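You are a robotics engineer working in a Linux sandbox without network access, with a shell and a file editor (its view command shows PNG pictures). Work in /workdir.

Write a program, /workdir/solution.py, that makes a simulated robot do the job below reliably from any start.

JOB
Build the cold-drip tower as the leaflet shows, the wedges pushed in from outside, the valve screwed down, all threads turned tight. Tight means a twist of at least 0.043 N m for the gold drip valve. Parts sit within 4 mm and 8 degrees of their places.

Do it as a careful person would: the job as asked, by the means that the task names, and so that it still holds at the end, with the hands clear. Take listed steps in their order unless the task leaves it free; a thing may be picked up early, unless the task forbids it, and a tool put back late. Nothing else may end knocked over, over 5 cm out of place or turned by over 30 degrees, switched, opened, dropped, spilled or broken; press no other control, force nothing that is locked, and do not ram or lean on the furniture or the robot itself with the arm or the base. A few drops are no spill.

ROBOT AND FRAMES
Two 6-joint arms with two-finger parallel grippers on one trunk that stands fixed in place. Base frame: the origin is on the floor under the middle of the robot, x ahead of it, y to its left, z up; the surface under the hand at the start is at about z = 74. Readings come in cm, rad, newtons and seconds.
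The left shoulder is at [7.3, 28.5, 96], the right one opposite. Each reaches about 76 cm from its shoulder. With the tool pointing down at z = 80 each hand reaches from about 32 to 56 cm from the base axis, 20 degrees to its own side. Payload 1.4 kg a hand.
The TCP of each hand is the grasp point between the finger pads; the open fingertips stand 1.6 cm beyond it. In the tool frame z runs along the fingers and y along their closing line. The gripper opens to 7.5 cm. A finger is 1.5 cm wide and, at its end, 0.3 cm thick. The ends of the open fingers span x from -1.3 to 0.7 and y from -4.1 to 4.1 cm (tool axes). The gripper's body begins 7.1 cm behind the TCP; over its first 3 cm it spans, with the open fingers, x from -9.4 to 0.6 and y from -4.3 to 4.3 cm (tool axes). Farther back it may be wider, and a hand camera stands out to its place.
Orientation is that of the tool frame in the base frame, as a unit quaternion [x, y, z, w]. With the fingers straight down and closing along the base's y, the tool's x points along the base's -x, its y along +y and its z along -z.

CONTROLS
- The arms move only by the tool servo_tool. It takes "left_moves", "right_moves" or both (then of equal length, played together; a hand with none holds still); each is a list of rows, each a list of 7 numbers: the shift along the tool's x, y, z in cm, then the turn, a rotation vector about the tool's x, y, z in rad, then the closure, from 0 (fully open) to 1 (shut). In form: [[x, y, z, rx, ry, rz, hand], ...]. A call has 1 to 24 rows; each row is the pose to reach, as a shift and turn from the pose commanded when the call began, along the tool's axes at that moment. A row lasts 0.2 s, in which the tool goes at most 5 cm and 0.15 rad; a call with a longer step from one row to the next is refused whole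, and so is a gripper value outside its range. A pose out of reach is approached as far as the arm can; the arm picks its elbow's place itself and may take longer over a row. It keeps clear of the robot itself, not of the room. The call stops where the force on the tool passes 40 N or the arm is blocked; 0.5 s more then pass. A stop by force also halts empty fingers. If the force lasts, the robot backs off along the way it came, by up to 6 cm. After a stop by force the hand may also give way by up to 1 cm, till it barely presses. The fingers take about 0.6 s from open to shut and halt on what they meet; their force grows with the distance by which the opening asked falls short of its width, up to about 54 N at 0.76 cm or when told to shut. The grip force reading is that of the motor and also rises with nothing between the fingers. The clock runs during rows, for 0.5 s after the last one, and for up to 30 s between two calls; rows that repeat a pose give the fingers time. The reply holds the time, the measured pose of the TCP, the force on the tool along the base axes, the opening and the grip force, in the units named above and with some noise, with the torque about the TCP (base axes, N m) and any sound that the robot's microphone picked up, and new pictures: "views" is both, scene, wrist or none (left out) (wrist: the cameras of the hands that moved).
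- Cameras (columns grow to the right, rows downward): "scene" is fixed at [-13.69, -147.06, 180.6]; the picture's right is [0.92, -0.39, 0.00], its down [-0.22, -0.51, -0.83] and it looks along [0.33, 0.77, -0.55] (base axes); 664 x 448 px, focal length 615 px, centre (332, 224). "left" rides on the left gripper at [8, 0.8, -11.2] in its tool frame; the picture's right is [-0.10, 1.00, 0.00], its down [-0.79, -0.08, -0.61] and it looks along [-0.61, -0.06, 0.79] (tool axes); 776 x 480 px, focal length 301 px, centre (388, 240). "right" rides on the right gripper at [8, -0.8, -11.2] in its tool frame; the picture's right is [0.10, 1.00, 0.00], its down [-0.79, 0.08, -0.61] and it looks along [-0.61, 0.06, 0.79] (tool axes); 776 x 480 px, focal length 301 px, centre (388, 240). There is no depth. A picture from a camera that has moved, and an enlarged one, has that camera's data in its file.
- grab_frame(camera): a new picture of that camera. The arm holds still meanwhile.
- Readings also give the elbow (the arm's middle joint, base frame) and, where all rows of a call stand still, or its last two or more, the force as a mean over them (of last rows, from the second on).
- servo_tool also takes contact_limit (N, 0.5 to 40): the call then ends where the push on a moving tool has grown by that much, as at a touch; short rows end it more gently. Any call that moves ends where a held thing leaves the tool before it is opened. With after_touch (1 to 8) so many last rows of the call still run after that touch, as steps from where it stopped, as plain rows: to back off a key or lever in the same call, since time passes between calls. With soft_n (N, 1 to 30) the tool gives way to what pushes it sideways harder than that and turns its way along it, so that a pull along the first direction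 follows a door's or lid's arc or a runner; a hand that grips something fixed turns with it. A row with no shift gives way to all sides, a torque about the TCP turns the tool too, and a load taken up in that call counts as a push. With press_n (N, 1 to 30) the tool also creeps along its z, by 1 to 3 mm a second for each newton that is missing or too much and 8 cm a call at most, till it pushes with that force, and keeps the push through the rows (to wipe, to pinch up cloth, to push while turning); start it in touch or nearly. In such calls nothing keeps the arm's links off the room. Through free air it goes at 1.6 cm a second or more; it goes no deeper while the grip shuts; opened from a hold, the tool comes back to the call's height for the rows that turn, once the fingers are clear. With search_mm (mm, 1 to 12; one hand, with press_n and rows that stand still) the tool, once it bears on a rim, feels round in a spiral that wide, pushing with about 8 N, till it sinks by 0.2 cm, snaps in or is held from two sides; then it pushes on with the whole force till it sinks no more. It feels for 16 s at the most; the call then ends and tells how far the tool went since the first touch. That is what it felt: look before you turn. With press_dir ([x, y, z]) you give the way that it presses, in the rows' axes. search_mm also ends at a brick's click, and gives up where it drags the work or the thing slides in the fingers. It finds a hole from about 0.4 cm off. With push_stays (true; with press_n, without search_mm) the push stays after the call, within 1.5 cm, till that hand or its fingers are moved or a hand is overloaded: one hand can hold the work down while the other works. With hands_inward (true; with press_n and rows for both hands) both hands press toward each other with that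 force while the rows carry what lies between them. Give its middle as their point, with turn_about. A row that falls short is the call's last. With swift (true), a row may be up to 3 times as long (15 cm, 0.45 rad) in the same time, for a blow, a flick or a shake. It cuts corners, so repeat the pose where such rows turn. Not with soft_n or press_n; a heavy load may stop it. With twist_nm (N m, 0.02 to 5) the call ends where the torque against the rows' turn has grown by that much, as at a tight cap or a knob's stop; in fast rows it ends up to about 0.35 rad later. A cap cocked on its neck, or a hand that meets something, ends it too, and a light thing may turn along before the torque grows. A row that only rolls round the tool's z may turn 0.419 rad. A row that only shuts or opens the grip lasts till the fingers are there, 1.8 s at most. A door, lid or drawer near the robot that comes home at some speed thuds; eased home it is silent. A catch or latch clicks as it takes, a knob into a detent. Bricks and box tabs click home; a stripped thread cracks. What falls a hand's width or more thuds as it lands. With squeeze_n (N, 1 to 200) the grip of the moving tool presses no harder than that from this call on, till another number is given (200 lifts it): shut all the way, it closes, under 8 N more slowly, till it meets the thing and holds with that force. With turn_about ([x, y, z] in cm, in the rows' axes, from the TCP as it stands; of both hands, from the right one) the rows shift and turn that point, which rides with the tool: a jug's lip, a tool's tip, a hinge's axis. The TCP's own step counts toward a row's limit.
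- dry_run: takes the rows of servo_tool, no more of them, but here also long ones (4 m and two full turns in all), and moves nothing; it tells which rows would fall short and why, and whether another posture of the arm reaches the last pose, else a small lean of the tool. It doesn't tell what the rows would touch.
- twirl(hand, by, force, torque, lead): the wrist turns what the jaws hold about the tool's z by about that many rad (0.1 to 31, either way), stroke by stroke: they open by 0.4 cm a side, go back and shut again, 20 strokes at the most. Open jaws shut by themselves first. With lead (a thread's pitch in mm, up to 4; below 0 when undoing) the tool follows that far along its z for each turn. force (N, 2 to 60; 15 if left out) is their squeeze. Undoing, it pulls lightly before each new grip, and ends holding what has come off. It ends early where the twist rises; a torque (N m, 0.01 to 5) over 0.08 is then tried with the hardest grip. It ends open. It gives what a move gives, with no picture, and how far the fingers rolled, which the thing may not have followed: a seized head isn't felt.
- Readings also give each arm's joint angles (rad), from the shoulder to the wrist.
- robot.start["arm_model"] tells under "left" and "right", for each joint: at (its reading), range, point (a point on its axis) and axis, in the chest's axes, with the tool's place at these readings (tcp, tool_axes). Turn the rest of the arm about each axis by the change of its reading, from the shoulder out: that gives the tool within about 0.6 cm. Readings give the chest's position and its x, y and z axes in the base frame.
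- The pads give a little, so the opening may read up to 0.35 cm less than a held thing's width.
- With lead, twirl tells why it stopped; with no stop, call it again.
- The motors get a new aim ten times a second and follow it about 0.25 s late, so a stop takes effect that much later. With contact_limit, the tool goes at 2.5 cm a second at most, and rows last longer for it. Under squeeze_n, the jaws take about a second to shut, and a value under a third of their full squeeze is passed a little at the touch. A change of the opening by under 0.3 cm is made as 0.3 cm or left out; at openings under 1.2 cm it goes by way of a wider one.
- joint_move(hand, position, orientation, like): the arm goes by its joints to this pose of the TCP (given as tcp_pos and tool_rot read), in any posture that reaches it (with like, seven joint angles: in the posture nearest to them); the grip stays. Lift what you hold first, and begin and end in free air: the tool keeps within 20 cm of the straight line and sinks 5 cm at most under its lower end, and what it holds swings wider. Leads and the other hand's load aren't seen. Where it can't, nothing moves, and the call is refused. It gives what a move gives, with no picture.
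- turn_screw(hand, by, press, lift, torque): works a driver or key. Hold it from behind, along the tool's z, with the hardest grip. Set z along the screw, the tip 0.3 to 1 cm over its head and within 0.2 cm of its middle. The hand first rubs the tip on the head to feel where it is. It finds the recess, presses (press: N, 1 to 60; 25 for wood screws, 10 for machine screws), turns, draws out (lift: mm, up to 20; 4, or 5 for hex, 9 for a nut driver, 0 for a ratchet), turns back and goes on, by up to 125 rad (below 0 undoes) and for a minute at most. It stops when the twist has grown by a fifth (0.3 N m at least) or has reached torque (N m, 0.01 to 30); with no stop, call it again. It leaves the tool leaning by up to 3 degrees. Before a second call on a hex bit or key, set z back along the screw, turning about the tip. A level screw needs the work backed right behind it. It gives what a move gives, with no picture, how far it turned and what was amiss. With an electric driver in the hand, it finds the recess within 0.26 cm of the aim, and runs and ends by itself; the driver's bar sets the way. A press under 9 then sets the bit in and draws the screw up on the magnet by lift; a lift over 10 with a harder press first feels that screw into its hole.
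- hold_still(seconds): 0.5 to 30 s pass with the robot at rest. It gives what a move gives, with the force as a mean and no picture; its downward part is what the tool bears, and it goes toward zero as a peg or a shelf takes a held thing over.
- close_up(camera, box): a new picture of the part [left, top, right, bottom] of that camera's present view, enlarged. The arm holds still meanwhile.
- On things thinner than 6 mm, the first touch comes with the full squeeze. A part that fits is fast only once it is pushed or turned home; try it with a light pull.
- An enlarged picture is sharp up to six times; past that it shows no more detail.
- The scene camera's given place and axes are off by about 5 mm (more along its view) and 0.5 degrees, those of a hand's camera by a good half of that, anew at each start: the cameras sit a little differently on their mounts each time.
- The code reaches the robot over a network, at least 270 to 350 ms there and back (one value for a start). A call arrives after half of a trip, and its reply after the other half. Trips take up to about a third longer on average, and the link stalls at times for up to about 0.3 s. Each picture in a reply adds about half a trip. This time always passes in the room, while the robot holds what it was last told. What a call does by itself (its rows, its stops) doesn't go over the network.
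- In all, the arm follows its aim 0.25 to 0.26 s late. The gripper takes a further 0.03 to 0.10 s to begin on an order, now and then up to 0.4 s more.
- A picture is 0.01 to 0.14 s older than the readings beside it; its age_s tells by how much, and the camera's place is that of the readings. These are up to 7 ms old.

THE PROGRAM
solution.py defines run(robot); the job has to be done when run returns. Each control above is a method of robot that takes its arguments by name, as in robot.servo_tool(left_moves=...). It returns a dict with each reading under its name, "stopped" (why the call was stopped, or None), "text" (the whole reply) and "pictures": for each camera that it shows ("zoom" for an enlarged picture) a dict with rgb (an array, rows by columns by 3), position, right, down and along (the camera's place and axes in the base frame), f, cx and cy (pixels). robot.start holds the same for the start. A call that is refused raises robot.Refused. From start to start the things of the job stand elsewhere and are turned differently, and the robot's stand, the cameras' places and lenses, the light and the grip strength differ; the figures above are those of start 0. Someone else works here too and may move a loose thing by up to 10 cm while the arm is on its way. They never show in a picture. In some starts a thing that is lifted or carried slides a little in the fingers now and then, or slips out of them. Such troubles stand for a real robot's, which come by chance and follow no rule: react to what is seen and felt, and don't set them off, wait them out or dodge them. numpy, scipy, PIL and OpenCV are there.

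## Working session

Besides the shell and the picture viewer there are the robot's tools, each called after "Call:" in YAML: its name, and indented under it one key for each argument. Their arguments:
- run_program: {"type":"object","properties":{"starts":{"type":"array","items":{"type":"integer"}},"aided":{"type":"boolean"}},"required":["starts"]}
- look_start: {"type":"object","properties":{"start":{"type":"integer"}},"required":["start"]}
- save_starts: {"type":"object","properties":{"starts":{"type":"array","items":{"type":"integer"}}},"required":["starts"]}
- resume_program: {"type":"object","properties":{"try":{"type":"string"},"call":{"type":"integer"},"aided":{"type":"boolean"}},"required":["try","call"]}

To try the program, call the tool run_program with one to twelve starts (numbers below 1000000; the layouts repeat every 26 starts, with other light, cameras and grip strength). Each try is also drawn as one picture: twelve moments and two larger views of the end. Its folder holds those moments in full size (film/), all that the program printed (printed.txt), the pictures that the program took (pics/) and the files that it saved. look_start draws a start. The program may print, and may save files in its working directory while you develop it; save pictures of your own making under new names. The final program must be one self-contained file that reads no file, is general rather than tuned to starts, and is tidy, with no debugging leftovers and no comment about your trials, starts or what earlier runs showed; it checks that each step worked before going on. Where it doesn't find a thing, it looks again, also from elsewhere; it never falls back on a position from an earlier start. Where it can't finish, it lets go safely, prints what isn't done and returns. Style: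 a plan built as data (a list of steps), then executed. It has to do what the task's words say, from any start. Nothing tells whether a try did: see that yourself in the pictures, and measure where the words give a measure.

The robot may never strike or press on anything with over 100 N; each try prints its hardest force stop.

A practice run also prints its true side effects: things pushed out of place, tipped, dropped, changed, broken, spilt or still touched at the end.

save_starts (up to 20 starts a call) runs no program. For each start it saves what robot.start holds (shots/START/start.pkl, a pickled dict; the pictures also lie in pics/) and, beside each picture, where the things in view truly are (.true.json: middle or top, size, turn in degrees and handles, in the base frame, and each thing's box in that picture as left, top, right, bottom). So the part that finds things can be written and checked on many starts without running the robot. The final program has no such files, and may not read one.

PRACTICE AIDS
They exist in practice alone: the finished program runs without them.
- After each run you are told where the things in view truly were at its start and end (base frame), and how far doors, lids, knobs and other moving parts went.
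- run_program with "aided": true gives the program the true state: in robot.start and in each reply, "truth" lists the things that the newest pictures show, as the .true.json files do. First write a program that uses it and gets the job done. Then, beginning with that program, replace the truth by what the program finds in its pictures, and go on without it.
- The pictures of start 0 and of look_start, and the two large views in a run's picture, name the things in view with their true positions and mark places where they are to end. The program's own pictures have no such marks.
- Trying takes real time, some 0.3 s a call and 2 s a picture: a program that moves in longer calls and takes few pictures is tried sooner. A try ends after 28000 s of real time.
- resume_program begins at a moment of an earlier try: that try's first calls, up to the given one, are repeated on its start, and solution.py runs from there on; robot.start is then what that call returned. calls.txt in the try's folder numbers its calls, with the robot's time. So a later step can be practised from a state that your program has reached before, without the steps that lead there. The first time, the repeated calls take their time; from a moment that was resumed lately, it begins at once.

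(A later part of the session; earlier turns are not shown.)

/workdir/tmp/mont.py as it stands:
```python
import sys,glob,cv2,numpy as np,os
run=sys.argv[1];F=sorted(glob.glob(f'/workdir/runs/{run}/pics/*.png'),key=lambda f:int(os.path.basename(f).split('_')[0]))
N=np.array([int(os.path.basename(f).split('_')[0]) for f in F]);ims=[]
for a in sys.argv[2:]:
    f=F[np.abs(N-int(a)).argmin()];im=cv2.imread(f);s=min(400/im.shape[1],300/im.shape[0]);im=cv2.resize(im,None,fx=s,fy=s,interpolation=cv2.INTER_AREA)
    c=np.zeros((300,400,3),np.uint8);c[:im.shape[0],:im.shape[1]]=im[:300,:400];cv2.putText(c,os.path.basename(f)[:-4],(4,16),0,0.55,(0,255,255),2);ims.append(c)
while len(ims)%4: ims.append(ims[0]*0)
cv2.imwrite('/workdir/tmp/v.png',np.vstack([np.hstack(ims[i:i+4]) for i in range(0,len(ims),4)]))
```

Call:
run_program:
  starts: [150,151,152,153,154,155,156,157,158,159,160,161]

```text
start 150: the program ran to its end; ended at 2331 s after 1370 calls; force stops 0; side effects: none; picture: runs/055_start150/film.png
truly, at the start (base frame, cm): walnut tower base middle [54.6, -6.6, 75.0], turned -32.0 degrees; walnut upright middle [55.7, 36.9, 86.3], turned -100.0 degrees; bamboo wedge middle [37.8, -4.0, 74.9], turned 117.0 degrees; walnut upright middle [54.2, 28.0, 86.3], turned -100.0 degrees; bamboo wedge middle [62.2, -24.9, 74.9], turned -10.0 degrees; short walnut shelf middle [30.8, 35.4, 75.3], turned -124.0 degrees; long walnut shelf middle [41.8, 9.4, 74.6], turned -3.0 degrees; gold drip dish middle [30.3, -18.3, 74.7], turned -151.0 degrees; small glass carafe middle [40.0, -44.4, 77.1], turned -178.0 degrees; white carafe collar middle [31.7, -8.5, 74.9], turned -177.0 degrees; short brewing glass middle [40.4, -24.0, 76.6], turned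 -169.0 degrees; steel tea basket middle [39.7, -33.9, 76.3], turned 38.0 degrees; white drip spreader middle [63.8, -34.9, 75.0], turned -168.0 degrees; tall blue water glass middle [53.6, -21.0, 77.7], turned -90.0 degrees; round walnut lid middle [49.7, -30.9, 74.8], turned -110.0 degrees; gold drip valve middle [32.3, -26.6, 74.8], turned -139.0 degrees
truly, at the end (base frame, cm): walnut tower base middle [30.9, 8.5, 75.0], turned -100.0 degrees; walnut upright middle [32.2, 15.6, 86.3], turned -100.0 degrees; bamboo wedge middle [29.6, 1.0, 97.1], turned -100.0 degrees; walnut upright middle [29.6, 1.4, 86.3], turned -100.0 degrees; bamboo wedge middle [32.2, 16.0, 97.1], turned 80.0 degrees; short walnut shelf middle [30.9, 8.5, 86.2], turned 80.0 degrees; long walnut shelf middle [30.9, 8.5, 95.6], turned -100.0 degrees; short brewing glass middle [31.0, 8.4, 86.9], turned -104.0 degrees; steel tea basket middle [30.9, 8.3, 88.1], turned 180.0 degrees; white drip spreader middle [30.9, 8.3, 90.8], turned -85.0 degrees; tall blue water glass middle [30.8, 8.4, 97.4], turned -138.0 degrees; round walnut lid middle [30.9, 8.4, 101.3], turned -114.0 degrees; gold drip valve middle [30.8, 8.4, 99.6], turned 122.0 degrees; beech shelf rest middle [38.2, 25.8, 74.6], turned -102.0 degrees; beech valve rest middle [53.6, -39.0, 78.1], turned -90.0 degrees

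start 151: the program ran to its end; ended at 3024 s after 1767 calls; force stops 0; side effects: none; picture: runs/055_start151/film.png
truly, at the start (base frame, cm): walnut tower base middle [33.1, -5.6, 75.0], turned 161.0 degrees; walnut upright middle [45.6, 24.0, 86.3], turned -84.0 degrees; bamboo wedge middle [19.8, 11.4, 74.9], turned -60.0 degrees; walnut upright middle [46.5, 15.0, 86.3], turned -84.0 degrees; bamboo wedge middle [37.6, -23.2, 74.9], turned -104.0 degrees; short walnut shelf middle [21.6, 30.8, 75.4], turned -124.0 degrees; long walnut shelf middle [34.7, 23.9, 75.8], turned -90.0 degrees; gold drip dish middle [24.5, -48.1, 74.7], turned -180.0 degrees; small glass carafe middle [28.0, -22.4, 77.1], turned -137.0 degrees; white carafe collar middle [29.1, -38.2, 74.9], turned -65.0 degrees; short brewing glass middle [19.1, -39.8, 76.6], turned -98.0 degrees; steel tea basket middle [49.9, -5.2, 76.3], turned -169.0 degrees; white drip spreader middle [47.1, -19.7, 75.0], turned 128.0 degrees; tall blue water glass middle [42.2, -33.0, 77.7], turned 77.0 degrees; round walnut lid middle [51.2, -30.3, 74.8], turned 179.0 degrees; gold drip valve middle [24.3, -33.1, 74.8], turned -160.0 degrees
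truly, at the end (base frame, cm): walnut tower base middle [33.5, -9.0, 75.0], turned 60.0 degrees; walnut upright middle [29.9, -15.2, 86.3], turned -120.0 degrees; bamboo wedge middle [37.3, -2.3, 97.1], turned 60.0 degrees; walnut upright middle [37.1, -2.7, 86.3], turned -120.0 degrees; bamboo wedge middle [29.7, -15.6, 97.1], turned -119.0 degrees; short walnut shelf middle [33.5, -8.9, 86.2], turned -120.0 degrees; long walnut shelf middle [33.5, -8.9, 95.6], turned -120.0 degrees; gold drip dish middle [33.4, -9.1, 76.2], turned -43.0 degrees; small glass carafe middle [33.4, -9.2, 79.0], turned 104.0 degrees; short brewing glass middle [33.5, -9.0, 86.9], turned 52.0 degrees; steel tea basket middle [33.6, -9.1, 88.1], turned -154.0 degrees; white drip spreader middle [33.6, -9.1, 90.8], turned 145.0 degrees; tall blue water glass middle [33.4, -9.0, 97.4], turned -19.0 degrees; round walnut lid middle [33.5, -9.0, 101.3], turned 78.0 degrees; gold drip valve middle [33.4, -9.0, 99.6], turned 110.0 degrees; beech valve rest middle [43.6, -44.0, 78.1], turned -90.0 degrees
set the base: the valve has been moved
set the base: the wedge has been moved
second upright: the short shelf has been moved
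dish: the dish is not where it was
collar: the brewing glass has been moved
collar: the collar has slipped

start 152: the program ran to its end; ended at 982 s after 511 calls; force stops 0; side effects: none; picture: runs/055_start152/film.png
truly, at the start (base frame, cm): walnut tower base middle [51.2, 4.3, 75.0], turned -92.0 degrees; walnut upright middle [65.7, 36.8, 86.3], turned -114.0 degrees; bamboo wedge middle [37.1, 20.9, 74.9], turned -36.0 degrees; walnut upright middle [62.0, 28.6, 86.3], turned -114.0 degrees; bamboo wedge middle [38.8, 6.3, 74.9], turned 144.0 degrees; short walnut shelf middle [36.5, 33.9, 75.8], turned 94.0 degrees; long walnut shelf middle [48.8, 33.5, 75.8], turned -80.0 degrees; gold drip dish middle [40.9, -45.1, 74.7], turned -34.0 degrees; small glass carafe middle [48.2, -14.4, 77.1], turned -89.0 degrees; white carafe collar middle [41.1, -31.2, 74.9], turned 168.0 degrees; short brewing glass middle [63.0, -0.5, 76.6], turned 53.0 degrees; steel tea basket middle [80.3, -17.4, 76.3], turned -144.0 degrees; white drip spreader middle [39.9, -5.4, 75.0], turned -90.0 degrees; tall blue water glass middle [64.8, 15.9, 77.7], turned 24.0 degrees; round walnut lid middle [66.6, -44.5, 74.8], turned -97.0 degrees; gold drip valve middle [50.3, -33.8, 74.8], turned 141.0 degrees
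truly, at the end (base frame, cm): walnut tower base middle [38.1, -8.9, 75.0], turned -90.0 degrees; walnut upright middle [46.2, -1.4, 76.2], turned -180.0 degrees; bamboo wedge middle [37.1, 20.9, 74.9], turned -36.0 degrees; walnut upright middle [38.1, -16.2, 86.3], turned -89.0 degrees; bamboo wedge middle [38.8, 6.3, 74.9], turned 144.0 degrees; short walnut shelf middle [36.5, 33.9, 75.8], turned 94.0 degrees; long walnut shelf middle [48.8, 33.5, 75.8], turned -80.0 degrees; gold drip dish middle [40.9, -45.1, 74.7], turned -34.0 degrees; small glass carafe middle [48.2, -14.4, 77.1], turned -89.0 degrees; white carafe collar middle [41.1, -31.2, 74.9], turned 168.0 degrees; short brewing glass middle [63.0, -0.5, 76.6], turned 53.0 degrees; steel tea basket middle [80.3, -17.4, 76.3], turned -144.0 degrees; white drip spreader middle [55.7, 36.1, 75.0], turned -14.0 degrees; tall blue water glass middle [64.8, 15.9, 77.7], turned 24.0 degrees; round walnut lid middle [66.6, -44.5, 74.8], turned -97.0 degrees; gold drip valve middle [50.3, -33.8, 74.8], turned 141.0 degrees
second upright: the upright is not to be seen in its place
second upright: the upright is not to be seen
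Not done: second upright, dish, carafe, collar, short shelf, brewing glass, basket, spreader, long shelf, first wedge, press the first wedge home, second wedge, press the second wedge home, blue glass, lid, valve, screw the valve down, see to the first wedge, see to the second wedge

start 153: the program ran to its end; ended at 2590 s after 1563 calls; force stops 0; side effects: none; picture: runs/055_start153/film.png
truly, at the start (base frame, cm): walnut tower base middle [46.4, -2.0, 75.0], turned 159.0 degrees; walnut upright middle [56.9, 32.7, 86.3], turned -98.0 degrees; bamboo wedge middle [31.3, 8.0, 74.9], turned 72.0 degrees; walnut upright middle [55.6, 23.8, 86.3], turned -98.0 degrees; bamboo wedge middle [28.0, -11.4, 74.9], turned 32.0 degrees; short walnut shelf middle [29.0, 30.2, 75.6], turned -84.0 degrees; long walnut shelf middle [40.5, 25.4, 75.8], turned -81.0 degrees; gold drip dish middle [27.2, -23.9, 74.7], turned 108.0 degrees; small glass carafe middle [31.6, -40.2, 77.1], turned -2.0 degrees; white carafe collar middle [24.2, -46.3, 74.9], turned -75.0 degrees; short brewing glass middle [35.6, -20.6, 76.6], turned 82.0 degrees; steel tea basket middle [50.4, -17.1, 76.3], turned -116.0 degrees; white drip spreader middle [41.0, -52.8, 75.0], turned 79.0 degrees; tall blue water glass middle [56.4, -36.0, 77.7], turned -157.0 degrees; round walnut lid middle [46.5, -31.4, 74.8], turned -55.0 degrees; gold drip valve middle [28.8, -32.6, 74.8], turned 64.0 degrees
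truly, at the end (base frame, cm): walnut tower base middle [36.9, -3.4, 75.0], turned 69.0 degrees; walnut upright middle [39.4, 3.3, 86.3], turned -111.0 degrees; bamboo wedge middle [34.1, -10.5, 97.1], turned -112.0 degrees; walnut upright middle [34.3, -10.1, 86.3], turned -111.0 degrees; bamboo wedge middle [39.6, 3.7, 97.1], turned 69.0 degrees; short walnut shelf middle [36.9, -3.4, 86.2], turned -111.0 degrees; long walnut shelf middle [36.9, -3.3, 95.6], turned -111.0 degrees; gold drip dish middle [36.8, -3.5, 76.2], turned 179.0 degrees; small glass carafe middle [36.7, -3.5, 79.0], turned 86.0 degrees; short brewing glass middle [36.9, -3.4, 86.9], turned -43.0 degrees; steel tea basket middle [36.9, -3.4, 88.1], turned -122.0 degrees; white drip spreader middle [36.9, -3.4, 90.8], turned 179.0 degrees; tall blue water glass middle [36.8, -3.4, 97.4], turned 140.0 degrees; round walnut lid middle [36.8, -3.4, 101.3], turned 152.0 degrees; gold drip valve middle [36.8, -3.4, 99.6], turned 153.0 degrees; beech valve rest middle [48.6, -44.0, 78.1], turned -90.0 degrees
set the base: the dish has been moved
basket: the valve has been moved

start 154: the program ran to its end; ended at 2757 s after 1622 calls; force stops 0; side effects: none; picture: runs/055_start154/film.png
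truly, at the start (base frame, cm): walnut tower base middle [49.0, -7.6, 75.0], turned -93.0 degrees; walnut upright middle [44.7, 31.0, 86.3], turned -88.0 degrees; bamboo wedge middle [21.8, 15.2, 74.9], turned 163.0 degrees; walnut upright middle [44.9, 22.0, 86.3], turned -88.0 degrees; bamboo wedge middle [28.5, -4.1, 74.9], turned -70.0 degrees; short walnut shelf middle [19.1, 32.9, 75.5], turned -87.0 degrees; long walnut shelf middle [29.2, 29.5, 75.8], turned -87.0 degrees; gold drip dish middle [33.7, -16.5, 74.7], turned -49.0 degrees; small glass carafe middle [20.3, -42.1, 77.1], turned -151.0 degrees; white carafe collar middle [20.4, -7.4, 74.9], turned 19.0 degrees; short brewing glass middle [21.5, -22.9, 76.6], turned 110.0 degrees; steel tea basket middle [57.8, -26.3, 76.3], turned 55.0 degrees; white drip spreader middle [44.8, -46.1, 75.0], turned -84.0 degrees; tall blue water glass middle [35.7, -28.5, 77.7], turned 108.0 degrees; round walnut lid middle [36.4, -1.3, 74.8], turned 149.0 degrees; gold drip valve middle [34.2, -44.9, 74.8], turned 120.0 degrees
truly, at the end (base frame, cm): walnut tower base middle [38.1, -12.1, 75.0], turned -160.0 degrees; walnut upright middle [31.4, -14.6, 86.3], turned -160.0 degrees; bamboo wedge middle [45.2, -9.5, 97.1], turned 21.0 degrees; walnut upright middle [44.8, -9.6, 86.3], turned -159.0 degrees; bamboo wedge middle [31.0, -14.7, 97.1], turned -160.0 degrees; short walnut shelf middle [38.1, -12.1, 86.2], turned -160.0 degrees; long walnut shelf middle [38.1, -12.1, 95.6], turned -160.0 degrees; short brewing glass middle [38.1, -12.0, 86.9], turned 71.0 degrees; steel tea basket middle [38.1, -12.0, 88.1], turned 76.0 degrees; white drip spreader middle [38.0, -12.0, 90.8], turned -108.0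 degrees; tall blue water glass middle [38.0, -12.0, 97.4], turned -58.0 degrees; round walnut lid middle [38.1, -12.0, 101.3], turned 15.0 degrees; gold drip valve middle [38.0, -12.0, 99.6], turned 60.0 degrees; beech shelf rest middle [28.1, 30.1, 74.6], turned -86.0 degrees; beech valve rest middle [43.6, -39.0, 78.1], turned -90.0 degrees; beech upright rest middle [44.8, 26.5, 75.0], turned -88.0 degrees
set the base: the dish has slipped
set the base: the brewing glass has been moved
dish: the dish has slipped

start 155: the program ran to its end; ended at 2498 s after 1437 calls; force stops 0; side effects: none; picture: runs/055_start155/film.png
truly, at the start (base frame, cm): walnut tower base middle [56.7, -0.6, 75.0], turned -87.0 degrees; walnut upright middle [71.9, 24.9, 86.3], turned -120.0 degrees; bamboo wedge middle [26.0, -31.3, 74.9], turned -32.0 degrees; walnut upright middle [67.5, 17.0, 86.3], turned -120.0 degrees; bamboo wedge middle [24.9, 9.7, 74.9], turned -98.0 degrees; short walnut shelf middle [32.5, 10.4, 75.8], turned 85.0 degrees; long walnut shelf middle [39.6, 2.3, 75.8], turned 77.0 degrees; gold drip dish middle [35.9, -40.7, 74.7], turned -72.0 degrees; small glass carafe middle [33.1, -31.8, 77.1], turned -7.0 degrees; white carafe collar middle [37.2, -13.8, 74.9], turned -93.0 degrees; short brewing glass middle [44.1, -53.4, 76.6], turned -83.0 degrees; steel tea basket middle [54.6, -29.0, 76.3], turned -22.0 degrees; white drip spreader middle [54.5, -41.3, 75.0], turned 82.0 degrees; tall blue water glass middle [45.9, -19.7, 77.7], turned 2.0 degrees; round walnut lid middle [44.2, -62.7, 74.8], turned -6.0 degrees; gold drip valve middle [60.8, -54.6, 74.8], turned -23.0 degrees
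truly, at the end (base frame, cm): walnut tower base middle [38.2, -21.2, 75.0], turned -1.0 degrees; walnut upright middle [45.4, -21.3, 86.3], turned 178.0 degrees; bamboo wedge middle [45.8, -21.4, 97.1], turned -2.0 degrees; walnut upright middle [31.0, -21.1, 86.3], turned -180.0 degrees; bamboo wedge middle [30.6, -21.2, 97.1], turned -179.0 degrees; short walnut shelf middle [38.2, -21.2, 86.2], turned -1.0 degrees; long walnut shelf middle [38.2, -21.2, 95.6], turned -1.0 degrees; gold drip dish middle [38.1, -21.3, 76.2], turned 122.0 degrees; small glass carafe middle [38.0, -21.2, 79.0], turned -8.0 degrees; short brewing glass middle [38.2, -21.2, 86.9], turned -38.0 degrees; steel tea basket middle [38.2, -21.3, 88.1], turned -22.0 degrees; white drip spreader middle [38.1, -21.3, 90.8], turned 111.0 degrees; tall blue water glass middle [38.2, -21.2, 97.4], turned 89.0 degrees; round walnut lid middle [38.2, -21.3, 101.3], turned -52.0 degrees; gold drip valve middle [38.2, -21.2, 99.6], turned 116.0 degrees; beech valve rest middle [53.5, -49.0, 78.1], turned -90.0 degrees
set the base: the wedge has been moved
first upright: the tower has moved
valve: the fingers do not get to the valve

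start 156: the program ran to its end; ended at 2360 s after 1363 calls; force stops 0; side effects: none; picture: runs/055_start156/film.png
truly, at the start (base frame, cm): walnut tower base middle [41.1, -10.5, 75.0], turned -86.0 degrees; walnut upright middle [51.2, 18.8, 86.3], turned -83.0 degrees; bamboo wedge middle [30.2, 1.9, 74.9], turned -21.0 degrees; walnut upright middle [52.2, 9.9, 86.3], turned -83.0 degrees; bamboo wedge middle [28.6, -9.2, 74.9], turned -147.0 degrees; short walnut shelf middle [29.6, 19.9, 75.8], turned -99.0 degrees; long walnut shelf middle [38.5, 18.5, 75.8], turned -99.0 degrees; gold drip dish middle [27.1, -26.9, 74.7], turned -69.0 degrees; small glass carafe middle [58.2, -38.7, 77.1], turned 125.0 degrees; white carafe collar middle [43.8, -56.0, 74.9], turned -94.0 degrees; short brewing glass middle [58.2, -18.3, 76.6], turned 128.0 degrees; steel tea basket middle [23.1, -36.3, 76.3], turned -24.0 degrees; white drip spreader middle [47.8, -38.4, 75.0], turned -154.0 degrees; tall blue water glass middle [47.4, -28.7, 77.7], turned -14.0 degrees; round walnut lid middle [26.1, -46.2, 74.8], turned -21.0 degrees; gold drip valve middle [38.3, -31.4, 74.8], turned -129.0 degrees
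truly, at the end (base frame, cm): walnut tower base middle [35.4, -13.8, 75.0], turned -130.0 degrees; walnut upright middle [30.7, -19.2, 86.3], turned -130.0 degrees; bamboo wedge middle [30.4, -19.6, 97.1], turned -129.0 degrees; walnut upright middle [40.0, -8.3, 86.3], turned -131.0 degrees; bamboo wedge middle [40.3, -7.9, 97.1], turned 49.0 degrees; short walnut shelf middle [35.4, -13.8, 86.2], turned -130.0 degrees; long walnut shelf middle [35.4, -13.7, 95.6], turned -130.0 degrees; gold drip dish middle [35.3, -13.8, 76.2], turned -65.0 degrees; short brewing glass middle [35.5, -13.7, 86.9], turned 147.0 degrees; steel tea basket middle [35.6, -13.7, 88.1], turned 180.0 degrees; white drip spreader middle [35.6, -13.8, 90.8], turned -168.0 degrees; tall blue water glass middle [35.3, -13.7, 97.4], turned -82.0 degrees; round walnut lid middle [35.3, -13.7, 101.3], turned 0.0 degrees; gold drip valve middle [35.3, -13.7, 99.6], turned 62.0 degrees; beech valve rest middle [48.6, -49.0, 78.1], turned -90.0 degrees; beech shelf rest middle [34.0, 19.2, 74.6], turned -99.0 degrees
carafe: the brewing glass has been moved

start 157: the program ran to its end; ended at 2291 s after 1323 calls; force stops 0; side effects: none; picture: runs/055_start157/film.png
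truly, at the start (base frame, cm): walnut tower base middle [32.1, -15.6, 75.0], turned -179.0 degrees; walnut upright middle [59.0, 23.0, 86.3], turned -83.0 degrees; bamboo wedge middle [29.9, -27.2, 74.9], turned 36.0 degrees; walnut upright middle [60.1, 14.0, 86.3], turned -83.0 degrees; bamboo wedge middle [37.7, -42.7, 74.9], turned -123.0 degrees; short walnut shelf middle [28.5, 24.4, 75.6], turned -97.0 degrees; long walnut shelf middle [29.4, 1.0, 74.6], turned 161.0 degrees; gold drip dish middle [37.9, -33.1, 74.7], turned -64.0 degrees; small glass carafe middle [23.7, -46.7, 77.1], turned 171.0 degrees; white carafe collar middle [28.5, -58.1, 74.9], turned -112.0 degrees; short brewing glass middle [50.7, -21.6, 76.6], turned -37.0 degrees; steel tea basket middle [55.9, -33.4, 76.3], turned 91.0 degrees; white drip spreader middle [56.5, -43.3, 75.0], turned 107.0 degrees; tall blue water glass middle [51.3, 1.0, 77.7], turned 73.0 degrees; round walnut lid middle [47.7, -32.1, 74.8], turned 99.0 degrees; gold drip valve middle [40.5, -55.1, 74.8], turned -11.0 degrees
truly, at the end (base frame, cm): walnut tower base middle [32.1, -15.5, 75.0], turned -179.0 degrees; walnut upright middle [24.9, -15.7, 86.3], turned -179.0 degrees; bamboo wedge middle [39.7, -15.4, 97.1], turned -1.0 degrees; walnut upright middle [39.3, -15.4, 86.3], turned 180.0 degrees; bamboo wedge middle [24.5, -15.7, 97.1], turned -179.0 degrees; short walnut shelf middle [32.1, -15.5, 86.2], turned -179.0 degrees; long walnut shelf middle [32.1, -15.5, 95.6], turned 1.0 degrees; short brewing glass middle [32.0, -15.6, 86.9], turned 145.0 degrees; steel tea basket middle [32.0, -15.6, 88.1], turned 91.0 degrees; white drip spreader middle [31.9, -15.6, 90.8], turned 125.0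 degrees; tall blue water glass middle [32.0, -15.5, 97.4], turned -85.0 degrees; round walnut lid middle [32.1, -15.6, 101.3], turned -59.0 degrees; gold drip valve middle [32.0, -15.5, 99.6], turned 35.0 degrees; beech valve rest middle [48.6, -49.0, 78.1], turned -90.0 degrees; beech shelf rest middle [32.8, 17.4, 74.6], turned -118.0 degrees

start 158: the program ran to its end; ended at 2432 s after 1508 calls; force stops 0; side effects: none; picture: runs/055_start158/film.png
truly, at the start (base frame, cm): walnut tower base middle [44.8, -5.4, 75.0], turned 23.0 degrees; walnut upright middle [58.3, 18.5, 86.3], turned -91.0 degrees; bamboo wedge middle [52.1, -32.8, 74.9], turned 133.0 degrees; walnut upright middle [58.2, 9.5, 86.3], turned -91.0 degrees; bamboo wedge middle [49.9, -17.9, 74.9], turned 27.0 degrees; short walnut shelf middle [27.8, -4.4, 74.6], turned 88.0 degrees; long walnut shelf middle [36.3, 27.9, 75.3], turned -111.0 degrees; gold drip dish middle [30.0, -26.1, 74.7], turned -76.0 degrees; small glass carafe middle [51.4, -54.5, 77.1], turned -5.0 degrees; white carafe collar middle [29.7, -42.9, 74.9], turned 146.0 degrees; short brewing glass middle [39.2, -23.5, 76.6], turned -161.0 degrees; steel tea basket middle [38.4, -39.0, 76.3], turned -90.0 degrees; white drip spreader middle [49.3, -40.7, 75.0], turned 99.0 degrees; tall blue water glass middle [59.7, -23.8, 77.7], turned 91.0 degrees; round walnut lid middle [60.2, -50.4, 74.8], turned 98.0 degrees; gold drip valve middle [62.6, -42.6, 75.3], turned -171.0 degrees
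truly, at the end (base frame, cm): walnut tower base middle [47.4, -4.6, 75.0], turned 22.0 degrees; walnut upright middle [40.7, -7.3, 86.3], turned -157.0 degrees; bamboo wedge middle [40.4, -7.4, 97.1], turned -157.0 degrees; walnut upright middle [54.1, -1.9, 86.3], turned -158.0 degrees; bamboo wedge middle [54.5, -1.7, 97.1], turned 22.0 degrees; short walnut shelf middle [47.4, -4.6, 86.2], turned 22.0 degrees; long walnut shelf middle [47.4, -4.6, 95.6], turned -158.0 degrees; short brewing glass middle [47.3, -4.5, 86.9], turned -139.0 degrees; steel tea basket middle [47.4, -4.6, 88.1], turned 11.0 degrees; white drip spreader middle [47.4, -4.7, 90.8], turned 166.0 degrees; tall blue water glass middle [47.3, -4.5, 97.4], turned -21.0 degrees; round walnut lid middle [47.3, -4.6, 101.3], turned 50.0 degrees; gold drip valve middle [47.3, -4.5, 99.6], turned 110.0 degrees
collar: the lid has been moved

start 159: the program ran to its end; ended at 2602 s after 1550 calls; force stops 0; side effects: none; picture: runs/055_start159/film.png
truly, at the start (base frame, cm): walnut tower base middle [41.9, -13.9, 75.0], turned 87.0 degrees; walnut upright middle [55.2, 17.3, 86.3], turned -90.0 degrees; bamboo wedge middle [27.0, -11.3, 74.9], turned -16.0 degrees; walnut upright middle [55.3, 8.3, 86.3], turned -90.0 degrees; bamboo wedge middle [53.8, -17.5, 74.9], turned 14.0 degrees; short walnut shelf middle [24.7, 7.0, 75.8], turned -120.0 degrees; long walnut shelf middle [36.7, 16.1, 75.7], turned -82.0 degrees; gold drip dish middle [29.8, -39.1, 74.7], turned -103.0 degrees; small glass carafe middle [24.0, -59.0, 77.1], turned 49.0 degrees; white carafe collar middle [46.7, -62.6, 74.9], turned 111.0 degrees; short brewing glass middle [35.8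, -48.7, 76.6], turned 93.0 degrees; steel tea basket middle [24.5, -24.6, 76.3], turned 177.0 degrees; white drip spreader middle [59.1, -44.5, 75.0], turned -30.0 degrees; tall blue water glass middle [60.3, -57.7, 77.7], turned -112.0 degrees; round walnut lid middle [47.5, -37.1, 74.8], turned -54.0 degrees; gold drip valve middle [55.4, -30.4, 74.8], turned -136.0 degrees
truly, at the end (base frame, cm): walnut tower base middle [32.3, -7.3, 75.0], turned -161.0 degrees; walnut upright middle [25.5, -9.7, 86.3], turned -159.0 degrees; bamboo wedge middle [25.1, -9.9, 97.1], turned -159.0 degrees; walnut upright middle [39.0, -4.9, 86.3], turned -161.0 degrees; bamboo wedge middle [39.5, -4.8, 97.1], turned 21.0 degrees; short walnut shelf middle [32.3, -7.3, 86.2], turned -161.0 degrees; long walnut shelf middle [32.3, -7.3, 95.6], turned -161.0 degrees; short brewing glass middle [32.3, -7.4, 86.9], turned 157.0 degrees; steel tea basket middle [32.2, -7.4, 88.1], turned 153.0 degrees; white drip spreader middle [32.2, -7.5, 90.8], turned 21.0 degrees; tall blue water glass middle [32.1, -7.2, 97.4], turned -103.0 degrees; round walnut lid middle [32.2, -7.2, 101.3], turned -74.0 degrees; gold drip valve middle [32.1, -7.2, 99.6], turned 155.0 degrees; beech valve rest middle [48.6, -54.0, 78.1], turned -90.0 degrees
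short shelf: the basket has been moved
blue glass: the blue glass does not go into its place

start 160: the program ran to its end; ended at 2717 s after 1662 calls; force stops 0; side effects: none; picture: runs/055_start160/film.png
truly, at the start (base frame, cm): walnut tower base middle [53.6, -1.3, 75.0], turned 90.0 degrees; walnut upright middle [56.8, 31.2, 86.3], turned -60.0 degrees; bamboo wedge middle [36.3, 18.1, 74.9], turned 166.0 degrees; walnut upright middle [61.2, 23.3, 86.3], turned -60.0 degrees; bamboo wedge middle [39.1, -12.2, 74.9], turned -45.0 degrees; short walnut shelf middle [32.3, 35.7, 75.7], turned 87.0 degrees; long walnut shelf middle [45.2, 33.0, 75.5], turned -101.0 degrees; gold drip dish middle [41.8, 6.0, 74.7], turned -103.0 degrees; small glass carafe middle [28.6, -28.4, 77.1], turned 96.0 degrees; white carafe collar middle [59.0, -46.9, 74.9], turned -91.0 degrees; short brewing glass middle [36.8, -30.7, 76.6], turned -122.0 degrees; steel tea basket middle [57.6, -16.4, 76.3], turned -175.0 degrees; white drip spreader middle [29.3, -12.9, 75.0], turned 11.0 degrees; tall blue water glass middle [48.9, -21.3, 77.7], turned 24.0 degrees; round walnut lid middle [30.0, 0.7, 74.8], turned -25.0 degrees; gold drip valve middle [42.4, -48.7, 74.8], turned 116.0 degrees
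truly, at the end (base frame, cm): walnut tower base middle [41.5, -11.8, 75.0], turned 60.0 degrees; walnut upright middle [37.9, -18.0, 86.3], turned -120.0 degrees; bamboo wedge middle [37.7, -18.4, 97.1], turned -120.0 degrees; walnut upright middle [45.1, -5.5, 86.3], turned -121.0 degrees; bamboo wedge middle [45.3, -5.2, 97.1], turned 59.0 degrees; short walnut shelf middle [41.5, -11.8, 86.2], turned 60.0 degrees; long walnut shelf middle [41.5, -11.7, 95.6], turned -120.0 degrees; gold drip dish middle [41.5, -11.9, 76.2], turned -104.0 degrees; small glass carafe middle [41.4, -12.0, 79.0], turned 141.0 degrees; white carafe collar middle [41.4, -12.0, 82.1], turned -165.0 degrees; short brewing glass middle [41.6, -11.8, 86.9], turned 134.0 degrees; steel tea basket middle [41.7, -11.7, 88.1], turned -128.0 degrees; white drip spreader middle [41.8, -11.7, 90.8], turned -16.0 degrees; tall blue water glass middle [41.4, -11.8, 97.4], turned -121.0 degrees; round walnut lid middle [41.4, -11.8, 101.3], turned 177.0 degrees; gold drip valve middle [41.4, -11.8, 99.6], turned -6.0 degrees
set the base: the lid has been moved
set the base: the wedge has been moved
basket: the stand has been moved
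blue glass: the valve has been moved

start 161: the program ran to its end; ended at 2305 s after 1330 calls; force stops 0; side effects: none; picture: runs/055_start161/film.png
truly, at the start (base frame, cm): walnut tower base middle [47.6, -22.0, 75.0], turned -90.0 degrees; walnut upright middle [64.2, 14.0, 86.3], turned -114.0 degrees; bamboo wedge middle [58.0, -21.1, 74.9], turned -76.0 degrees; walnut upright middle [60.5, 5.7, 86.3], turned -114.0 degrees; bamboo wedge middle [38.4, -7.6, 74.9], turned -75.0 degrees; short walnut shelf middle [33.5, 7.5, 75.8], turned -93.0 degrees; long walnut shelf middle [43.4, 28.3, 74.6], turned 22.0 degrees; gold drip dish middle [38.9, -40.1, 74.7], turned 146.0 degrees; small glass carafe middle [34.4, -54.8, 77.1], turned 46.0 degrees; white carafe collar middle [42.4, -52.7, 74.9], turned -163.0 degrees; short brewing glass middle [26.2, -34.6, 76.6], turned 105.0 degrees; steel tea basket middle [32.4, -20.4, 76.3], turned -152.0 degrees; white drip spreader middle [61.4, -30.9, 75.0], turned -115.0 degrees; tall blue water glass middle [47.5, -72.5, 77.7], turned 76.0 degrees; round walnut lid middle [52.6, -39.8, 74.8], turned 21.0 degrees; gold drip valve middle [65.5, -54.7, 74.8], turned -16.0 degrees
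truly, at the end (base frame, cm): walnut tower base middle [34.0, -9.3, 75.0], turned 0.0 degrees; walnut upright middle [41.2, -9.3, 86.3], turned 180.0 degrees; bamboo wedge middle [41.5, -9.3, 97.1], turned 0.0 degrees; walnut upright middle [26.8, -9.2, 86.3], turned 179.0 degrees; bamboo wedge middle [26.4, -9.2, 97.1], turned 180.0 degrees; short walnut shelf middle [34.0, -9.3, 86.2], turned 180.0 degrees; long walnut shelf middle [34.0, -9.3, 95.6], turned 0.0 degrees; gold drip dish middle [34.0, -9.4, 76.2], turned 161.0 degrees; short brewing glass middle [34.0, -9.3, 86.9], turned 105.0 degrees; steel tea basket middle [34.0, -9.4, 88.1], turned 118.0 degrees; white drip spreader middle [34.1, -9.4, 90.8], turned -102.0 degrees; tall blue water glass middle [33.8, -9.2, 97.4], turned -9.0 degrees; round walnut lid middle [33.9, -9.2, 101.3], turned -29.0 degrees; gold drip valve middle [33.8, -9.2, 99.6], turned 36.0 degrees; beech pourer rest middle [43.6, 71.5, 75.1], turned -90.0 degrees; beech valve rest middle [53.6, -59.0, 78.1], turned -90.0 degrees
first wedge: the wedge is not where it was
```

```bash
cd /workdir; sed -n '290,400p' runs/055_start152/calls.txt | awk '{printf "%s:%s:%s ", $1,$2,substr($4,1,2)}'; ls runs/055_start152/film; python3 tmp/mont.py 055_start152 $(seq 296 4 375)
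```

```text
290:495.7:se 291:496.1:cl 292:498.9:se 293:499.2:cl 294:502.0:se 295:502.4:cl 296:504.9:se 297:505.2:cl 298:507.8:se 299:508.2:cl 300:510.7:se 301:511.1:cl 302:513.6:se 303:514.0:cl 304:516.5:se 305:516.9:cl 306:519.4:se 307:519.8:cl 308:522.3:se 309:522.7:cl 310:525.2:se 311:525.6:cl 312:528.1:se 313:528.5:cl 314:531.2:se 315:531.6:cl 316:534.2:se 317:534.6:cl 318:537.4:se 319:537.8:cl 320:540.3:se 321:540.7:cl 322:543.2:se 323:543.6:cl 324:546.1:se 325:546.5:cl 326:549.0:se 327:549.4:cl 328:551.9:se 329:552.3:cl 330:554.8:se 331:555.2:cl 332:558.0:se 333:558.4:cl 334:560.9:se 335:561.3:cl 336:563.8:se 337:564.2:cl 338:566.7:se 339:567.1:cl 340:569.7:se 341:570.1:cl 342:572.6:se 343:573.0:cl 344:575.5:se 345:576.0:cl 346:578.5:se 347:578.9:cl 348:581.4:se 349:581.8:cl 350:584.2:se 351:584.6:cl 352:587.1:se 353:587.5:cl 354:590.0:se 355:590.5:cl 356:593.2:se 357:593.6:cl 358:596.2:se 359:596.6:cl 360:599.5:se 361:599.9:cl 362:602.6:se 363:603.0:cl 364:605.7:se 365:606.1:cl 366:608.7:se 367:609.1:cl 368:611.6:se 369:612.0:cl 370:614.6:se 371:615.0:cl 372:617.7:se 373:618.1:cl 374:620.6:se 375:621.0:cl 376:623.0:se 377:626.1:se 378:626.5:cl 379:630.3:se 380:633.6:se 381:633.9:gr 382:634.7:cl 383:635.8:cl 384:639.3:se 385:642.2:se 386:645.0:se 387:647.7:se 388:648.1:gr 389:649.0:gr 390:654.6:se 391:658.9:se 392:663.3:se 393:663.6:gr 394:668.8:se 395:669.2:gr 396:674.2:se 397:674.6:gr 398:679.5:se 399:680.0:gr 400:684.1:se 00_0s.png
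01_35s.png
02_70s.png
03_134s.png
04_191s.png
05_271s.png
06_421s.png
07_581s.png
08_699s.png
09_787s.png
10_878s.png
11_982s.png
```

View /workdir/tmp/v.png

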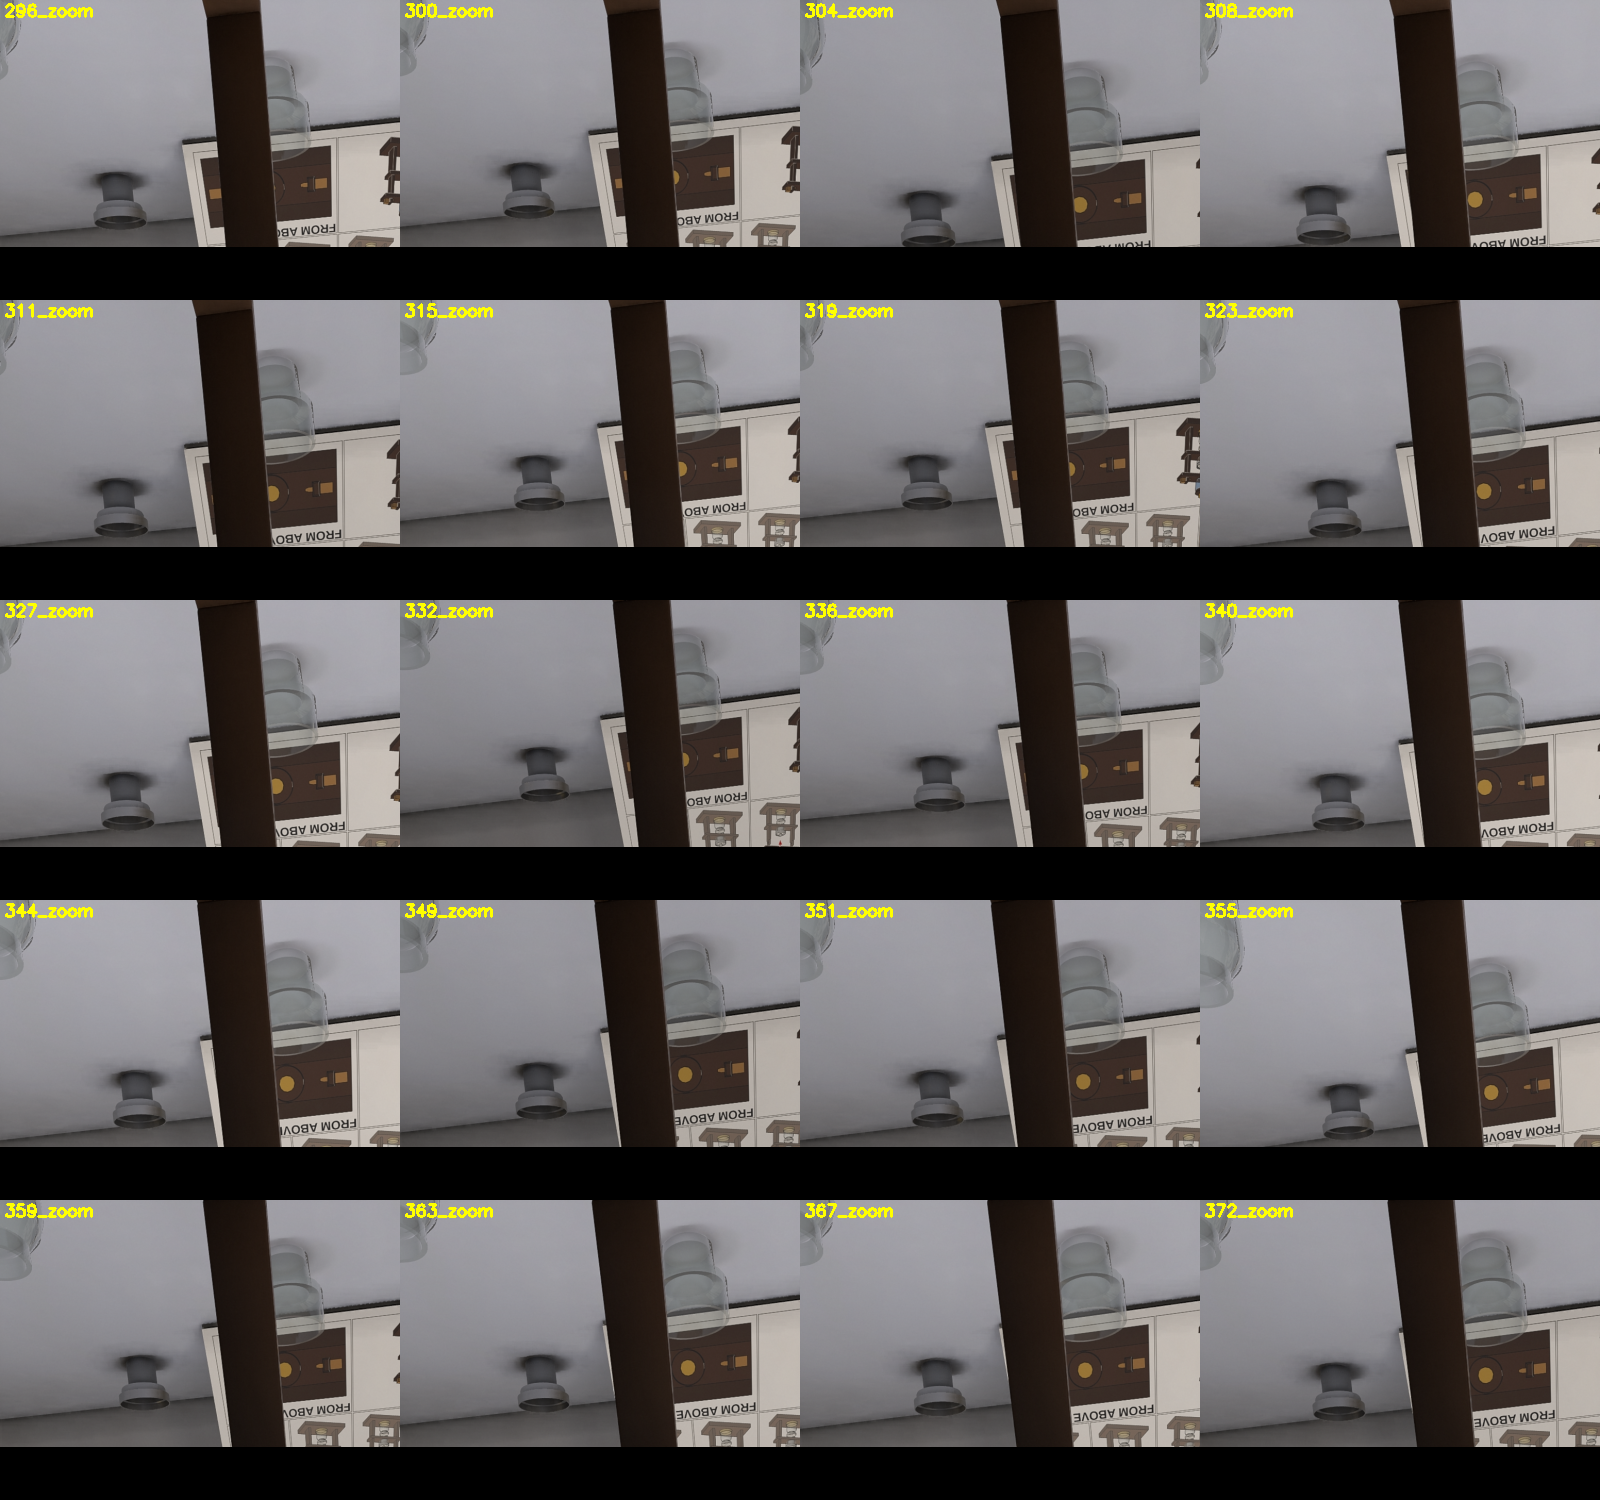

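```bash
cd /workdir && sed -n '225,292p' runs/055_start152/calls.txt | awk '{printf "%s:%s:%s ", $1,$2,substr($4,1,2)}'; python3 tmp/mont.py 055_start152 $(sed -n '240,290p' runs/055_start152/calls.txt | awk '$4!="servo_tool"{print $1}' | head -24) 378 381 382 383
```

```text
225:396.1:se 226:399.0:se 227:401.2:se 228:401.7:gr 229:407.0:se 230:409.9:se 231:410.2:cl 232:410.8:gr 233:411.5:cl 234:412.2:cl 235:413.0:cl 236:413.8:cl 237:414.8:cl 238:417.7:se 239:418.1:cl 240:420.8:se 241:421.2:cl 242:423.7:se 243:424.1:cl 244:426.6:se 245:427.0:cl 246:429.5:se 247:429.9:cl 248:432.4:se 249:432.8:cl 250:435.3:se 251:435.8:cl 252:438.3:se 253:438.7:cl 254:441.2:se 255:441.6:cl 256:444.4:se 257:444.9:cl 258:447.6:se 259:448.0:cl 260:450.8:se 261:451.1:cl 262:453.9:se 263:454.3:cl 264:456.8:se 265:457.2:cl 266:459.8:se 267:460.1:cl 268:462.7:se 269:463.2:cl 270:465.7:se 271:466.1:cl 272:468.7:se 273:469.1:cl 274:471.8:se 275:472.2:cl 276:474.9:se 277:475.3:cl 278:478.0:se 279:478.4:cl 280:480.9:se 281:481.3:cl 282:483.8:se 283:484.2:cl 284:486.7:se 285:487.2:cl 286:489.7:se 287:490.0:cl 288:492.5:se 289:492.9:cl 290:495.7:se 291:496.1:cl 292:498.9:se 
```

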